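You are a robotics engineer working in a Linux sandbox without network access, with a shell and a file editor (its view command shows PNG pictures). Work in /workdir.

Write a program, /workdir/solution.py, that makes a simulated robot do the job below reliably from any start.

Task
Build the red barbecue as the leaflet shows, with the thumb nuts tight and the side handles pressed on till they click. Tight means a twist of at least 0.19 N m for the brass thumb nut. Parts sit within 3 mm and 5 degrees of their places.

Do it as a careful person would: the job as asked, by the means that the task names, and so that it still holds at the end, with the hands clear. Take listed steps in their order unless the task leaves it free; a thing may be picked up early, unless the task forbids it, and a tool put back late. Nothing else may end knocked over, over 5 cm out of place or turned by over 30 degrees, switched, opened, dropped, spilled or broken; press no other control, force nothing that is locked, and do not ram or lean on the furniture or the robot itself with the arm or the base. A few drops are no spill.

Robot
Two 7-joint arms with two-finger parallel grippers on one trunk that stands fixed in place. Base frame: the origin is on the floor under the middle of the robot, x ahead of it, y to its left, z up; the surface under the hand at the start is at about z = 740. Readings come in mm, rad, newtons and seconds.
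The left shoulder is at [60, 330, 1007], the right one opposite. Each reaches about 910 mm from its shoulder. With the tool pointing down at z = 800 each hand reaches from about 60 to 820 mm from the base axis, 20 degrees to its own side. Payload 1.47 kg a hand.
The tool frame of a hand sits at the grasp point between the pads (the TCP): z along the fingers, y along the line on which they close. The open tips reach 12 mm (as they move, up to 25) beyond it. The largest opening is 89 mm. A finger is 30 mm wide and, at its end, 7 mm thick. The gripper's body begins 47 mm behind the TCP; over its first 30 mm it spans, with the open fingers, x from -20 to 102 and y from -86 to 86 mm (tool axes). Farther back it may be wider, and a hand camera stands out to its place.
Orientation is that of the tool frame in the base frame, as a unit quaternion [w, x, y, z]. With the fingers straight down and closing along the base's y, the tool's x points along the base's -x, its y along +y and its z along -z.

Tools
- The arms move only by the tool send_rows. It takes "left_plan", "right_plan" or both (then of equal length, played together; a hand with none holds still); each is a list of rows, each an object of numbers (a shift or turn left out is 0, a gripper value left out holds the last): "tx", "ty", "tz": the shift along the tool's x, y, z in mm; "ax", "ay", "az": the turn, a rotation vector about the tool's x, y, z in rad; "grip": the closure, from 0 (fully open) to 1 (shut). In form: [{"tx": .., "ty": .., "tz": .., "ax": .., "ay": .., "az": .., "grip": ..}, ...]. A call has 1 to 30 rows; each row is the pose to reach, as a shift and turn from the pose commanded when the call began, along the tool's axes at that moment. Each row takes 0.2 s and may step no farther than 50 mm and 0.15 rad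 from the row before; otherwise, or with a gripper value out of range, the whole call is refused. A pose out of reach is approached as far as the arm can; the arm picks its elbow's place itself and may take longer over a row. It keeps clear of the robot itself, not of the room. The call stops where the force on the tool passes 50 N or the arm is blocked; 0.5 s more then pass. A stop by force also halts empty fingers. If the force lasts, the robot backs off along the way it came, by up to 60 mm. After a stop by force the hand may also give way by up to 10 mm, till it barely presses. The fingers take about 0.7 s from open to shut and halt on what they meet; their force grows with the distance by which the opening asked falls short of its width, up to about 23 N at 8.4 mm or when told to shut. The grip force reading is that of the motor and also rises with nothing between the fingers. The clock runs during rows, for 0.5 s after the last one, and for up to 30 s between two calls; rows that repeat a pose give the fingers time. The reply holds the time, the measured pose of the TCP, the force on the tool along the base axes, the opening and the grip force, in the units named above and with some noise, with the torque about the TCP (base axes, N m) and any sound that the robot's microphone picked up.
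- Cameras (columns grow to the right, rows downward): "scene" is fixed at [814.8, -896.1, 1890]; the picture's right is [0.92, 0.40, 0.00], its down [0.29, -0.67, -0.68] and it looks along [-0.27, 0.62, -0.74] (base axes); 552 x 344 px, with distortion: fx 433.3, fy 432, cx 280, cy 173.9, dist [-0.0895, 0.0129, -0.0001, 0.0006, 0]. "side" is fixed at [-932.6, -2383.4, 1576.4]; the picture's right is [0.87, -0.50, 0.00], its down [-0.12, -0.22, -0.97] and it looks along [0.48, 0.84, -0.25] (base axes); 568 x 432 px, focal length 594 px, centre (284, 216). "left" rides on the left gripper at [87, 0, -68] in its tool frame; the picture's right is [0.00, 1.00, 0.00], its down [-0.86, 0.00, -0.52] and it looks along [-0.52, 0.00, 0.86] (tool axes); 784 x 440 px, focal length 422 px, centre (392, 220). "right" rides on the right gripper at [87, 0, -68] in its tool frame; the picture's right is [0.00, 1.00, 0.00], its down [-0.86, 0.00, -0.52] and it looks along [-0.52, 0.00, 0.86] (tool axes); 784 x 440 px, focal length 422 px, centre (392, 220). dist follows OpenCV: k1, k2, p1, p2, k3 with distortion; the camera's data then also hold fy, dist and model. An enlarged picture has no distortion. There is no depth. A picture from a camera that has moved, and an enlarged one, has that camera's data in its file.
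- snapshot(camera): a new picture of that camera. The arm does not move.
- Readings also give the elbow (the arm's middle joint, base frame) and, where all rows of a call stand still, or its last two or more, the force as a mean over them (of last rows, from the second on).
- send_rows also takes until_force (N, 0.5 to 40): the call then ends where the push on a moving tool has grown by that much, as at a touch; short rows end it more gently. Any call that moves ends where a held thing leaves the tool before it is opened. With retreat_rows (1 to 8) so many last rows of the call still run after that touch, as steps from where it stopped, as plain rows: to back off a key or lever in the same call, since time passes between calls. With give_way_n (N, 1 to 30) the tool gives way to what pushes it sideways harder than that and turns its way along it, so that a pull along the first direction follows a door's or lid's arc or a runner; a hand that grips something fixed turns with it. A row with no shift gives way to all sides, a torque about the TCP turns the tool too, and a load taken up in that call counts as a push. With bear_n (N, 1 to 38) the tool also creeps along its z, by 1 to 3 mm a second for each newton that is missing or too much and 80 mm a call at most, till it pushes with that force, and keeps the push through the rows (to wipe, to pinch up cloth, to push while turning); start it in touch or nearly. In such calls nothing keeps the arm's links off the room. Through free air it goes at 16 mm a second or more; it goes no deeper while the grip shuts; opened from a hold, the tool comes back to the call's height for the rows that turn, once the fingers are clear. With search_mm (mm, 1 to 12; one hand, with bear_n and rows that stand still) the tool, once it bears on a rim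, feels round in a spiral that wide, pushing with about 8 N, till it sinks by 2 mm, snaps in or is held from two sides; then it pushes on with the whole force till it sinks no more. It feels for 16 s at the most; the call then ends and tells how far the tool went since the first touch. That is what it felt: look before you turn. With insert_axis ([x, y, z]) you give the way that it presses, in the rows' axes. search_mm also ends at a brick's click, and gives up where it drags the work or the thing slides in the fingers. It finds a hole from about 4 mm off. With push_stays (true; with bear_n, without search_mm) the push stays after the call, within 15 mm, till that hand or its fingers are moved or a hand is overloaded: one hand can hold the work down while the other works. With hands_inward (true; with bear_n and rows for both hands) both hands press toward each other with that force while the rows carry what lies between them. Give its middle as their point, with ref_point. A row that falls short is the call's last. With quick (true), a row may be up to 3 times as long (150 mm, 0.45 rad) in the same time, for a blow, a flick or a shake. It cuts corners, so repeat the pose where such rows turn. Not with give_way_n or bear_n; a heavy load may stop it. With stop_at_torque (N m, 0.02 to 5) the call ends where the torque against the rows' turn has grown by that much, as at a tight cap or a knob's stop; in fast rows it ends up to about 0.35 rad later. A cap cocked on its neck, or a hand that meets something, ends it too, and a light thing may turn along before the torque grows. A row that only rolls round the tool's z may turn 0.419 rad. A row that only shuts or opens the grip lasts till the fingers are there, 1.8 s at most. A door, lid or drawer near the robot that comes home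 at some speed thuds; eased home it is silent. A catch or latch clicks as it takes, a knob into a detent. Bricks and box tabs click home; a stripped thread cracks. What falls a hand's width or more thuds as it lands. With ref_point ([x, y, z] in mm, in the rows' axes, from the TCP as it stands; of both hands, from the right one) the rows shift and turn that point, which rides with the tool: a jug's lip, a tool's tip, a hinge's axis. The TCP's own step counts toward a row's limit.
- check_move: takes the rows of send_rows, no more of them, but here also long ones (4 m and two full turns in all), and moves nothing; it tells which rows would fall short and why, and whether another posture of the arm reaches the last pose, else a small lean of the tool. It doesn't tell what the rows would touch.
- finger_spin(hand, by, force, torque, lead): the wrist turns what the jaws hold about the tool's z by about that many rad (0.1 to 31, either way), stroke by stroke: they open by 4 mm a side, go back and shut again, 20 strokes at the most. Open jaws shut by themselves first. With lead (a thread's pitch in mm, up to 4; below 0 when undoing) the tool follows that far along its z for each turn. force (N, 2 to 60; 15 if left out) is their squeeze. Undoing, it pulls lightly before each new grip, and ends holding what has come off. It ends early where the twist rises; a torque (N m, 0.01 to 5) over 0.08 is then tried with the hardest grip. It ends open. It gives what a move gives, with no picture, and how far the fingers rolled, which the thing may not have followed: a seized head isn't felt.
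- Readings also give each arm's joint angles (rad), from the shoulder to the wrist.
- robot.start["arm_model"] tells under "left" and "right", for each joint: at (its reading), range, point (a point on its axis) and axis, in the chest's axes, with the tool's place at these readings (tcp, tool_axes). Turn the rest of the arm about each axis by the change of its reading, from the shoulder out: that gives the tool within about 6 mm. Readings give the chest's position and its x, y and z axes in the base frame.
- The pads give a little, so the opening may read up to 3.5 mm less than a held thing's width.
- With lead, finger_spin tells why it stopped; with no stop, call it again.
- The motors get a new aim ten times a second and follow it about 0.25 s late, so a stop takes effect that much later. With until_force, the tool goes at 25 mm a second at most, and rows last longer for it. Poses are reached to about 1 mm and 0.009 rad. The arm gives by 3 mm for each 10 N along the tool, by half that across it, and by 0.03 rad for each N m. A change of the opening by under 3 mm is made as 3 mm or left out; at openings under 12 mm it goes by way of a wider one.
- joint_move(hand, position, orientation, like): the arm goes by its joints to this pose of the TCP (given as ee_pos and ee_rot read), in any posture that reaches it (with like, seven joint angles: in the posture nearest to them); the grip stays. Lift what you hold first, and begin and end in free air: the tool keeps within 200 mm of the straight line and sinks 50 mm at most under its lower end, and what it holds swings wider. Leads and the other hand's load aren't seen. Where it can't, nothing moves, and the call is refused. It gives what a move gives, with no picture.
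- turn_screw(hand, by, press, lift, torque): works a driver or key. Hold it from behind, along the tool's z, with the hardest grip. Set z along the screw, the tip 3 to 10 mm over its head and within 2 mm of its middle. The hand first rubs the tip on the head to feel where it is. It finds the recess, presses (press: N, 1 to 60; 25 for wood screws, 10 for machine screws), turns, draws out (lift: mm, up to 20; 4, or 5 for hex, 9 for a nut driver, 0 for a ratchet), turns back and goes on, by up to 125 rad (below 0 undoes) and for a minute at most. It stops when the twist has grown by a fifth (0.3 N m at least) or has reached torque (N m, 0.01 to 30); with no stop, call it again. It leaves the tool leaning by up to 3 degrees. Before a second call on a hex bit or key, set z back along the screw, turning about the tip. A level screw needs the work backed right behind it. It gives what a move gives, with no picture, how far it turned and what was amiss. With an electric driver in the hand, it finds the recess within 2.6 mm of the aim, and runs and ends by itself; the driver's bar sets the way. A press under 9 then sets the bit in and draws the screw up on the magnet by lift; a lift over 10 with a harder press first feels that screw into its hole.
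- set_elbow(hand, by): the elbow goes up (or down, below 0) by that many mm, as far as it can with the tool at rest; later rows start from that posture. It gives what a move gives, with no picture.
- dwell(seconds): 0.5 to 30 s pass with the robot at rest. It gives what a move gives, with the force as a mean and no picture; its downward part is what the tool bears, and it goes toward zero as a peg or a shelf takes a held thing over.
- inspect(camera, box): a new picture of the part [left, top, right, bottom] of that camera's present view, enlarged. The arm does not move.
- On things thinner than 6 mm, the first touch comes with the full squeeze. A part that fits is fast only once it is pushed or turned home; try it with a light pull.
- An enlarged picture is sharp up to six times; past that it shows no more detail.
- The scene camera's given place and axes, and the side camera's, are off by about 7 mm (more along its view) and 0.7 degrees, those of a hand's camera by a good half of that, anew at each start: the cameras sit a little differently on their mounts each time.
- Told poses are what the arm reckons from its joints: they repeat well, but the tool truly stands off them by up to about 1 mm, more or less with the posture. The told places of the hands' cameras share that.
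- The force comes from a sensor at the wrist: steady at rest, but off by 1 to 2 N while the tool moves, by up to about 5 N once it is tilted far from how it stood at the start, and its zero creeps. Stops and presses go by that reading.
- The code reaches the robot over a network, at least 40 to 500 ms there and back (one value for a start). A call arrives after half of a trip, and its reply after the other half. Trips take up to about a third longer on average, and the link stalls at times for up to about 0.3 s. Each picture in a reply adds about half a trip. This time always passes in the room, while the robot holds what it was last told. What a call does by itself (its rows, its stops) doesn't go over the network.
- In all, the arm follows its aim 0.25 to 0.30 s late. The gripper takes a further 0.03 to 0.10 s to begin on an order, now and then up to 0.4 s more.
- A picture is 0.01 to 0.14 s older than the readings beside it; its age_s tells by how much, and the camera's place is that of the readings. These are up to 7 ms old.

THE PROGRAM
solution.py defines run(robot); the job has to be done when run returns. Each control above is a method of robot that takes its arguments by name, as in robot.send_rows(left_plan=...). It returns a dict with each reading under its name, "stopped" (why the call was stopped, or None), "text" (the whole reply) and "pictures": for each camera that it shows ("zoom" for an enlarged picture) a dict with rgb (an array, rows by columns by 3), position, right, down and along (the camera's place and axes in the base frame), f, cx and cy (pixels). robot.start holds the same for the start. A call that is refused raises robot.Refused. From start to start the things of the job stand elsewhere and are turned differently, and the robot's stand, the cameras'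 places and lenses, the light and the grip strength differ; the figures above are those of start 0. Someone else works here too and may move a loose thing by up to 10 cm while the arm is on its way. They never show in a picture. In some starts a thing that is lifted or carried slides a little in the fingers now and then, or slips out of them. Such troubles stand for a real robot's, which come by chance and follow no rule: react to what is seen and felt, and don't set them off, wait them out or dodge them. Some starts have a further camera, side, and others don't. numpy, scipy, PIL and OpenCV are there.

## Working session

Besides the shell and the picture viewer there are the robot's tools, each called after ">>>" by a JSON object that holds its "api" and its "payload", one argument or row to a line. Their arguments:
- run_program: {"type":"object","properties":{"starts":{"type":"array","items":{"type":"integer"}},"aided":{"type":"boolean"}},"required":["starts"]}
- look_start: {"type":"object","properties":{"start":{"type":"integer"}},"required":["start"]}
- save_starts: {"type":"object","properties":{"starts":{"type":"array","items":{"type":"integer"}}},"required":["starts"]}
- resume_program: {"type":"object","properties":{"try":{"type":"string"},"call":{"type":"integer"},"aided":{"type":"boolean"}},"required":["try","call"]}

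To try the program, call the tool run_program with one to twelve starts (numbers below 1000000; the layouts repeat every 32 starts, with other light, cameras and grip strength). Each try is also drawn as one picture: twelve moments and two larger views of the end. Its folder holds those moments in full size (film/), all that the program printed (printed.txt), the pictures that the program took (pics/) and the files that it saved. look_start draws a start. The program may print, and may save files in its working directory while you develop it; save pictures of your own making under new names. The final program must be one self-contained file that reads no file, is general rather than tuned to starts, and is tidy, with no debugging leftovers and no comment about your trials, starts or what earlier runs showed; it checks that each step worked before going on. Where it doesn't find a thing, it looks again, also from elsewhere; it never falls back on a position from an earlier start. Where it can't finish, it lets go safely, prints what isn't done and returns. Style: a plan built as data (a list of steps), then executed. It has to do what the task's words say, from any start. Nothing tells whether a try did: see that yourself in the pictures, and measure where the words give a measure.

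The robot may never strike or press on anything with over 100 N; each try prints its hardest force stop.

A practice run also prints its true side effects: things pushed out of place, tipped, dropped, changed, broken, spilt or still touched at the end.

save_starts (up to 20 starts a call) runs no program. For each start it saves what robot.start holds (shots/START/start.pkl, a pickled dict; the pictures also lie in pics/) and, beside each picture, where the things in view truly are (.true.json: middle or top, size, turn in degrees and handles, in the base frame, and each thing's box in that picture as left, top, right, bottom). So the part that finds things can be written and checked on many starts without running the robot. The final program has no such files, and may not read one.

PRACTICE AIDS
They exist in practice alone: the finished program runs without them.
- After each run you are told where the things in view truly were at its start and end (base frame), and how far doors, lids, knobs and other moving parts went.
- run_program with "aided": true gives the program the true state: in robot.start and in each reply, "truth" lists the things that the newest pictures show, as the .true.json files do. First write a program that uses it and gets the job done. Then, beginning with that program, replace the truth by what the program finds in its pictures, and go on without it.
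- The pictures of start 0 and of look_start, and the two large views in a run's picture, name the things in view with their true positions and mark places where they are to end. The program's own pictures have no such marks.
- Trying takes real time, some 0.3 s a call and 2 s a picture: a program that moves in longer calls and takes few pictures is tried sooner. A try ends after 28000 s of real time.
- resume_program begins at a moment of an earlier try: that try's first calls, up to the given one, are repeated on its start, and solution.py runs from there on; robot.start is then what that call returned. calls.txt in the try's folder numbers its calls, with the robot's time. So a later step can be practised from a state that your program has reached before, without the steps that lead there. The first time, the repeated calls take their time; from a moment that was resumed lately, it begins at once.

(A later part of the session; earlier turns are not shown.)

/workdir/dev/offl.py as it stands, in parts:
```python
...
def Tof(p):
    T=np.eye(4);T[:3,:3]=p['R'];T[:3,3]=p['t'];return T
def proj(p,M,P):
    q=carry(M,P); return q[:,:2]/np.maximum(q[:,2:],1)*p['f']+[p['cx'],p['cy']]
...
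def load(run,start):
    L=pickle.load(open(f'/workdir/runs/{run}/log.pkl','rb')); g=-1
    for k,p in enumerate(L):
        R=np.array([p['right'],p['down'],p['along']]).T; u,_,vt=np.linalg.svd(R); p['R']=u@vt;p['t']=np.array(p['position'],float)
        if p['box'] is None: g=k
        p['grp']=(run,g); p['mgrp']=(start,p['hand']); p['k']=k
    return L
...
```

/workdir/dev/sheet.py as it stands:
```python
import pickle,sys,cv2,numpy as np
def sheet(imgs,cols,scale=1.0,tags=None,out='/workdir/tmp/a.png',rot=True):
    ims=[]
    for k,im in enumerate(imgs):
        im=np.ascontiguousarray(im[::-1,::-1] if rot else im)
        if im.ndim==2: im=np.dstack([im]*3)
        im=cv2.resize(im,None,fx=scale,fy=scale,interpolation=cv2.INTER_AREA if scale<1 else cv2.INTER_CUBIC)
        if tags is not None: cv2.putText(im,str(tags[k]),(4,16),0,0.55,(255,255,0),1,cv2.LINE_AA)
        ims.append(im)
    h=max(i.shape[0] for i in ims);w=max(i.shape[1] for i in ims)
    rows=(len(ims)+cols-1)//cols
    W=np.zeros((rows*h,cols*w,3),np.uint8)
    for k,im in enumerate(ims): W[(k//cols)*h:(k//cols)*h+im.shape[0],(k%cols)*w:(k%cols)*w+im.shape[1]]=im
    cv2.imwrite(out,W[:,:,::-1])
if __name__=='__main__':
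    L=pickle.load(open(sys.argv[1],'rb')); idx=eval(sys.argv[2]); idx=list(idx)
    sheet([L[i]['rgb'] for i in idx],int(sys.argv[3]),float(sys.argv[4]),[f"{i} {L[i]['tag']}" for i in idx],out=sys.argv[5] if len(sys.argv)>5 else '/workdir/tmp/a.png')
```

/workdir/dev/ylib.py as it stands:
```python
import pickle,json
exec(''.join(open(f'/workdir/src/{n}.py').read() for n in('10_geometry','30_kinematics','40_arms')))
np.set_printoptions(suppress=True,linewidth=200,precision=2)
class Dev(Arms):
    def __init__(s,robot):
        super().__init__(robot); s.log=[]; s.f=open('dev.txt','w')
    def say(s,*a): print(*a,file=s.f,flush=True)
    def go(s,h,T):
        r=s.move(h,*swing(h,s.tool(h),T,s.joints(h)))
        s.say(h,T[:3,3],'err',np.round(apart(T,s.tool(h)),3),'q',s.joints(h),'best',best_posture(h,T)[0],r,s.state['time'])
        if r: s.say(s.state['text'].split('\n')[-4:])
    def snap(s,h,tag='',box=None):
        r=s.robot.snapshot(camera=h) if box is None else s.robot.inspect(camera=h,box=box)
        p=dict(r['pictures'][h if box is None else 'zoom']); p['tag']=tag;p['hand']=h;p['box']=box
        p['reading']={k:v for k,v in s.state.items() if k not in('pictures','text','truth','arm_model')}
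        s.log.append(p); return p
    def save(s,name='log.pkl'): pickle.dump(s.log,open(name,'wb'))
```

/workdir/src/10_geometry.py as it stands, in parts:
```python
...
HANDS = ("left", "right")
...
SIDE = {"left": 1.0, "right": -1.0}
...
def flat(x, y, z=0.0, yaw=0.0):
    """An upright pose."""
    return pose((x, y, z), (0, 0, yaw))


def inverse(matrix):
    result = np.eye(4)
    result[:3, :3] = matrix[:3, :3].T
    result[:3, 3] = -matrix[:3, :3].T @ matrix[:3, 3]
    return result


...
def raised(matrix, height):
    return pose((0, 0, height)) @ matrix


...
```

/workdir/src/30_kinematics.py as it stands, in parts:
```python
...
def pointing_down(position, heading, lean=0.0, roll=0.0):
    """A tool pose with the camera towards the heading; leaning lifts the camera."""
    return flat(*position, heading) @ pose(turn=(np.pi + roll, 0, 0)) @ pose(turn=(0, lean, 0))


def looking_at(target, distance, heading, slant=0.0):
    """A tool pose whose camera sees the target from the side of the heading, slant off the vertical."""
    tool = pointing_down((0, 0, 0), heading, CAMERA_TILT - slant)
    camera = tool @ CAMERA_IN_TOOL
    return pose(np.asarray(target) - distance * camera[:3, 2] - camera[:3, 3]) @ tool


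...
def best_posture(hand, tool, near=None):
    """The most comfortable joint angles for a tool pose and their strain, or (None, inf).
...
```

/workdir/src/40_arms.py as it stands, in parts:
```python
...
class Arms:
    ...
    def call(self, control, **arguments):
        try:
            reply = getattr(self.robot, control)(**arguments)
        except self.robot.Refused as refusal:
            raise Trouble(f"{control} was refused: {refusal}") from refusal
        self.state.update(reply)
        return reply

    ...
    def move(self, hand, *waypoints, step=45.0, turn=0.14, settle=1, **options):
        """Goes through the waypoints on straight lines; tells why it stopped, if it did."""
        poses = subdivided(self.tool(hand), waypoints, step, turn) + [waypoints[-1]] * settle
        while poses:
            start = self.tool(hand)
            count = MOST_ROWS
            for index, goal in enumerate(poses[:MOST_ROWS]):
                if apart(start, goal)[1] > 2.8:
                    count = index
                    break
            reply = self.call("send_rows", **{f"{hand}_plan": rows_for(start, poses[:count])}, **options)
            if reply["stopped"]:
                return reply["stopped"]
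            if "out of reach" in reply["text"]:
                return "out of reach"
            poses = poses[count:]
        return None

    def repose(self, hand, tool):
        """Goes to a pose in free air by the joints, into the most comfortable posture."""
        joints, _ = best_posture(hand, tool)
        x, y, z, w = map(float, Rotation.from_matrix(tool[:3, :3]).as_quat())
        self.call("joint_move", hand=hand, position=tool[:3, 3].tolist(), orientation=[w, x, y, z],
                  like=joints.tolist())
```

```bash
cd /workdir; cut -c1-190 runs/006_start32/dev.txt; python3 dev/sheet.py runs/006_start32/log.pkl "range(0,18)" 3 0.75
```

```text
left [-0.16 -0.69 -0.06  2.31 -0.04  1.52 -0.21] 4.5 [ 329.9  399.8 1080.5]
right [-0.15 -0.68 -0.07  2.3  -0.04  1.52 -0.2 ] 9.1 [ 329.8 -400.5 1080.2]
left [ 270.14  152.5  1086.55] err [0.69 0.01] q [ 0.04 -1.31  0.55  2.6   0.36  1.26  0.33] best [ 0.46 -1.13  0.36  2.62 -0.01  1.18  0.69] None 11.2
left [ 300.14  572.5  1086.55] err [1.83 0.01] q [-0.07 -1.02 -0.67  2.47 -0.29  1.1  -0.53] best [-0.41 -0.86 -0.47  2.48  0.04  1.06 -0.81] None 14.6
left [ 598.09  612.5  1091.52] err [1.18 0.  ] q [ 1.09 -0.28 -1.56  1.97  0.18  0.53 -0.68] best [ 1.1  -0.4  -1.53  1.97 -0.07  0.53 -0.51] None 17.4
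left [ 605.74  332.5  1080.93] err [1.78 0.01] q [ 0.55 -0.23 -0.52  2.2  -0.24  0.5   0.16] best [-0.08 -0.2   0.07  2.2   0.03  0.5  -0.03] None 20.2
left [ 509.    263.01 1034.78] err [0.37 0.01] q [ 0.41 -0.04 -0.14  1.89 -0.25  1.37  1.91] best [ 0.05 -0.04  0.21  1.9  -0.23  1.36  1.89] None 23.9
left [ 509.    158.5  1023.93] err [0.67 0.  ] q [ 0.7  -0.02 -0.37  1.91  0.09  1.22 -1.27] best [-0.39 -0.02  0.71  1.91  0.11  1.23 -1.29] None 30.7
left [ 330.  400. 1080.] err [1.12 0.  ] q [ 0.23 -0.73 -0.31  2.29 -0.21  1.55 -0.  ] best [-0.17 -0.68 -0.06  2.3  -0.04  1.52 -0.21] None 34.4
right [ 270.14 -227.5  1086.55] err [1.02 0.01] q [ 0.02 -1.45  0.34  2.71  0.27  1.31  0.17] best [ 0.34 -1.34  0.22  2.71 -0.02  1.27  0.45] None 36.4
right [ 578.09 -287.5  1091.52] err [1.49 0.01] q [-0.32 -0.35  0.39  2.34  0.17  0.39 -0.03] best [-0.03 -0.33  0.11  2.35 -0.07  0.38  0.15] None 39.2
right [ 575.74   -7.5  1080.93] err [0.82 0.  ] q [-0.46  0.21  1.23  1.81 -0.82  0.89  1.13] best [ 1.26  0.09 -0.62  1.85 -0.48  0.75  0.93] None 42.1
skip right (0, 0)
right [ 527.3   179.58 1034.78] err [0.92 0.01] q [ 0.23  0.89  1.18  1.03 -0.79  1.39 -0.06] best [ 0.73  0.63  0.11  1.05  0.03  1.25 -0.39] None 45.5
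right [ 330. -400. 1080.] err [4.23 0.01] q [-1.98  1.15  2.45  2.21 -0.66  1.9   0.59] best [-0.17 -0.68 -0.06  2.3  -0.04  1.52 -0.21] None 49.6
right [ 450.  -80. 1000.] err [1.31 0.01] q [-1.1   0.26  1.78  1.98 -0.27  1.22  0.79] best [ 0.57 -0.04  0.    1.99  0.    1.19  0.57] None 52.3
left [ 480.    136.64 1116.8 ] err [1.87 0.01] q [ 0.2  -0.19 -0.14  2.03  0.86  1.34  1.41] best [ 1.56 -0.76 -1.13  2.1   0.11  1.01  1.95] None 56.1
right [ 450.  -80. 1000.] err [1.21 0.01] q [-1.31  0.11  1.92  1.99 -0.11  1.2   2.23] best [ 0.26 -0.04  0.3   1.99  0.01  1.19  2.13] None 59.8
0 88.7 60.7
0.4 52.7 62.4
0.7 26.8 63.9
0.85 12.8 65.4
1 0.0 66.9
right [ 450.  -80. 1000.] err [1.1  0.01] q [-1.1   0.27  1.79  1.99 -0.28  1.23  0.8 ] best [ 0.57 -0.04  0.    1.99  0.    1.19  0.57] None 70.6
```

View /workdir/tmp/a.png

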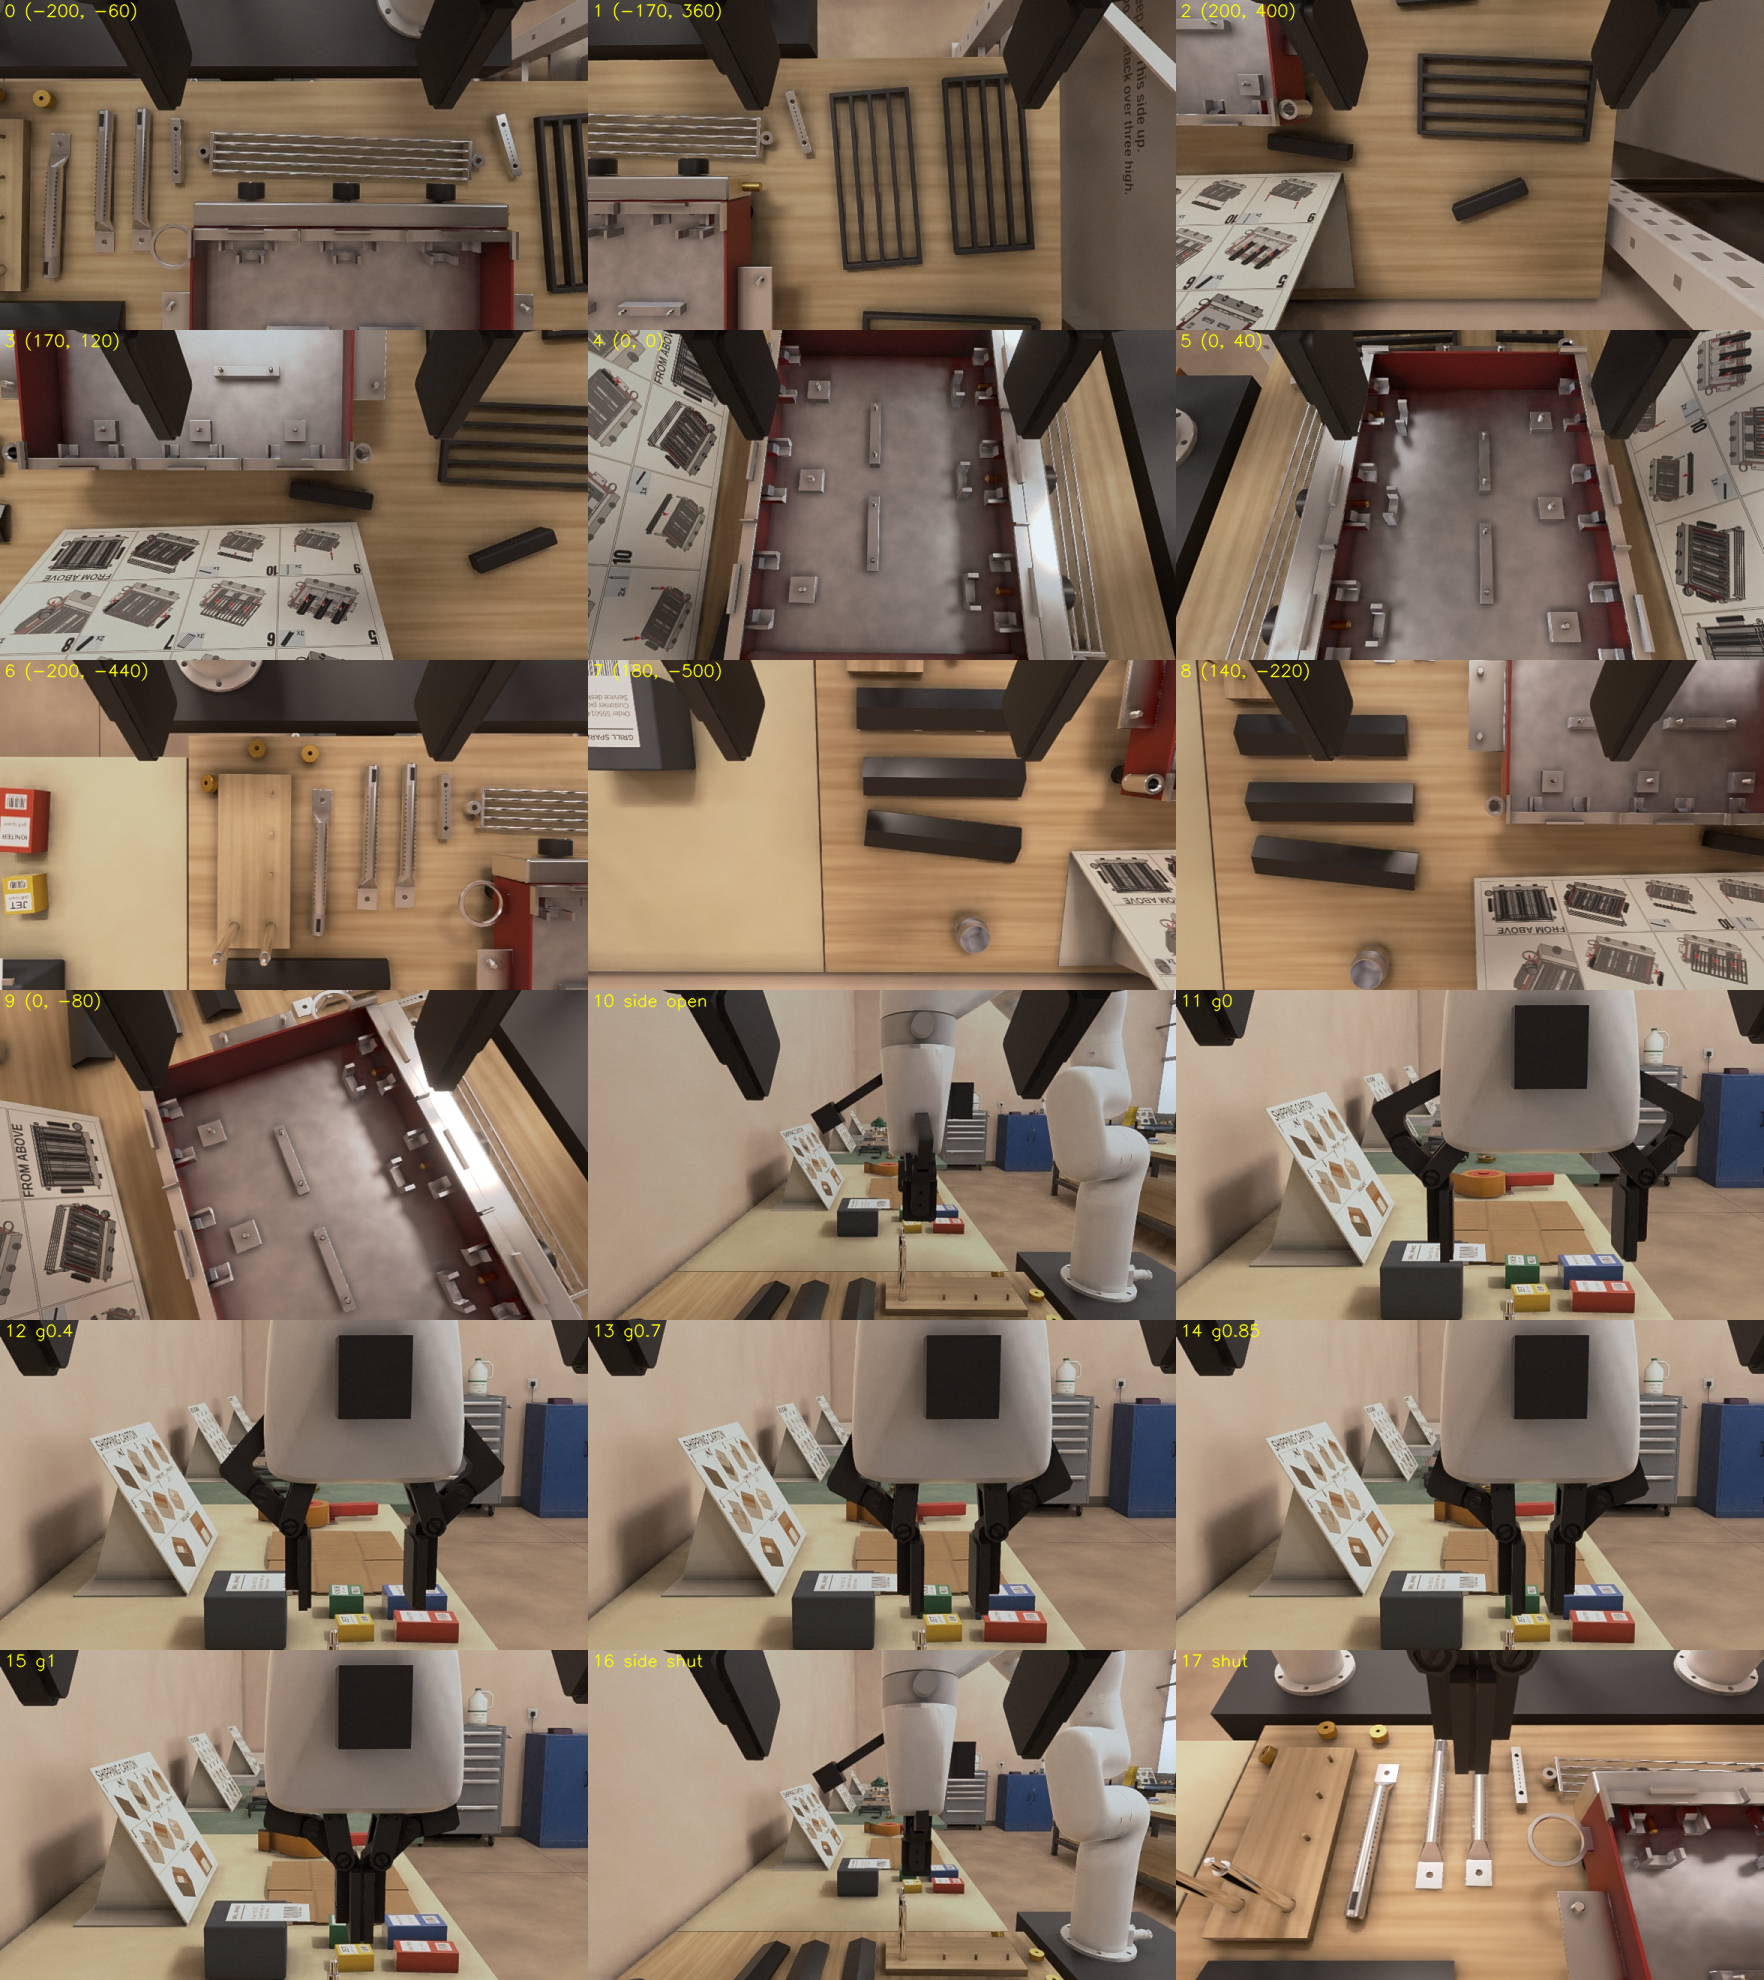

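```bash
cd /workdir; cat > tmp/g.py <<'E'
import sys;sys.path.insert(0,'/workdir/dev')
from offl import *
L=load('006_start32',32)
def tool(r,h):
    q=r[h+'_ee_rot'];T=np.eye(4);T[:3,:3]=Rotation.from_quat([*q[1:],q[0]]).as_matrix();T[:3,3]=r[h+'_ee_pos'];return T
ims=[]
for k,ax,off in ((11,1,-15),(12,1,-15),(13,1,-15),(15,1,-15),(16,0,0)):
    p=L[k];M=inverse(Tof(p))@tool(p['reading'],'right')
    s=3.0; a,z=np.meshgrid(np.arange(-90,120 if ax==0 else 90,1/s),np.arange(-150,35,1/s))
    P=np.stack([np.full_like(a,off),a,z] if ax==1 else [a,np.full_like(a,off),z],-1)
    uv=proj(p,M,P.reshape(-1,3)).reshape(*a.shape,2).astype(np.float32)-.5
    im=cv2.remap((255*(p['rgb']/255)**.5).astype(np.uint8),uv[...,0],uv[...,1],cv2.INTER_CUBIC)
    for v in range(-80,120,20): cv2.line(im,(int((v+90)*s),0),(int((v+90)*s),im.shape[0]),(0,255,255) if v else (255,0,0),1)
    for v in range(-140,35,20): cv2.line(im,(0,int((v+150)*s)),(im.shape[1],int((v+150)*s)),(0,255,255) if v else (255,0,0),1)
    ims.append(im)
B=load('005_start0',0)
ims.append(cv2.resize(B[57]['rgb'][::-1,::-1][130:330,300:500],None,fx=2.7,fy=2.7,interpolation=cv2.INTER_CUBIC))
sheet(ims,3,1,rot=False)
E
python3 tmp/g.py
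```

```text
(no output)
```

View /workdir/tmp/a.png

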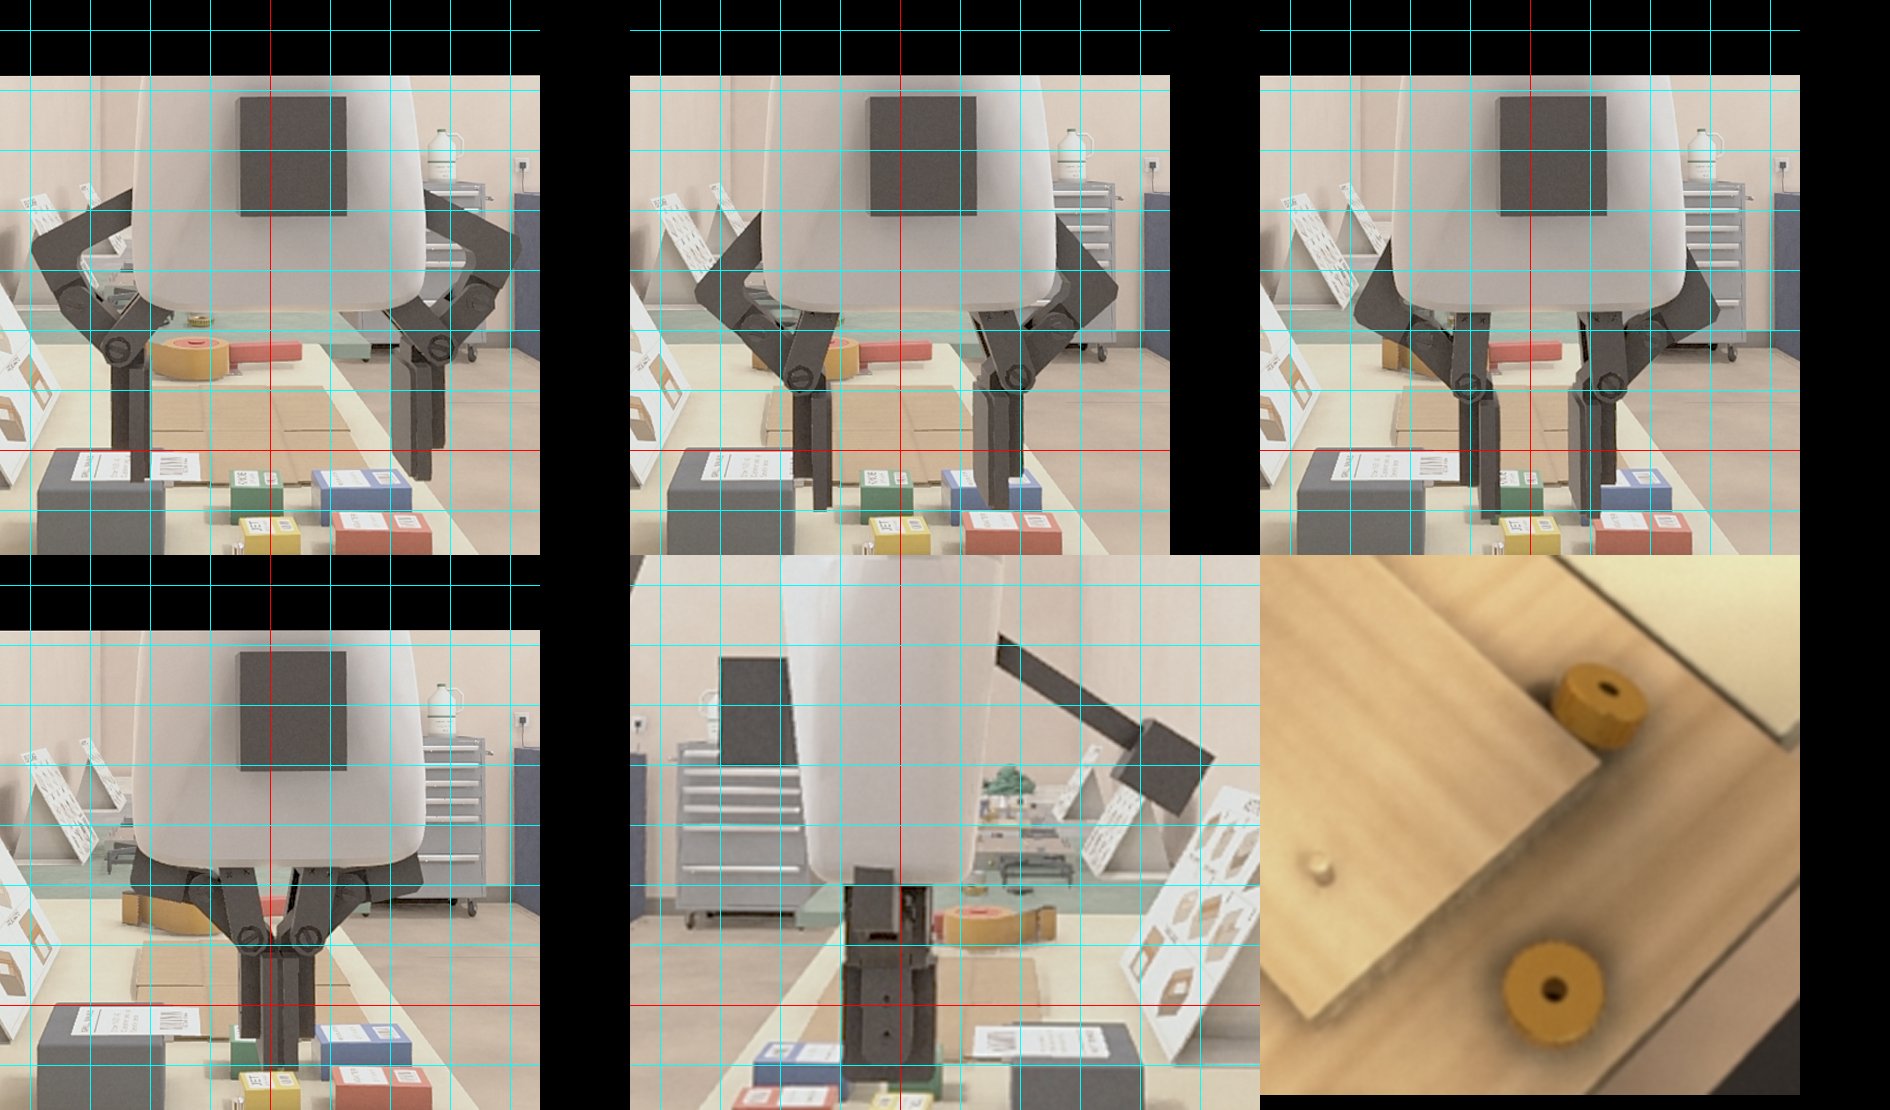

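```bash
cd /workdir
cat > solution.py <<'E'
import sys,os,time
sys.path.insert(0,'/workdir/dev')
from ylib import *
def run(robot):
    x=Dev(robot)
    s=int(os.getcwd().split('start')[-1])%32
    t=[t for t in json.load(open(f'/workdir/shots/{s}/pics/000_scene.true.json'))['things'] if 'firebox' in t['name']][0]
    F=flat(*t['centre'][:2],740,np.radians(t['yaw']+90))@flat(15,8.5)
    home={h:pointing_down((330,400*SIDE[h],1080),0) for h in HANDS}
    x.call('send_rows',left_plan=[{'grip':1}],right_plan=[{'grip':1}])
    for h in HANDS:
        x.move(h,raised(x.tool(h),1100-x.tool(h)[2,3]))
        x.repose(h,home[h])
    V={'left':[((-140,340),450,0,0),((210,380),470,0,-0.15),((170,80),450,0,-0.1),((-190,-20),430,0,0),((0,20),380,np.pi/2,0.45),((0,60),380,-np.pi/2,0.3)],
       'right':[((-130,-420),450,0,0),((220,-460),470,0,-0.15),((60,-250),450,0,0),((0,-80),400,-np.pi/2,0.55),((0,-80),380,1.2,0.3)]}
    for h in HANDS:
        for p,d,hd,sl in V[h]:
            T=F@looking_at((*p,0),d,hd,sl)
            if best_posture(h,T)[0] is None: x.say('skip',h,p); continue
            x.go(h,T); x.snap(h,f'{p}')
        x.go(h,home[h])
    x.save()
E
```

```text
(no output)
```

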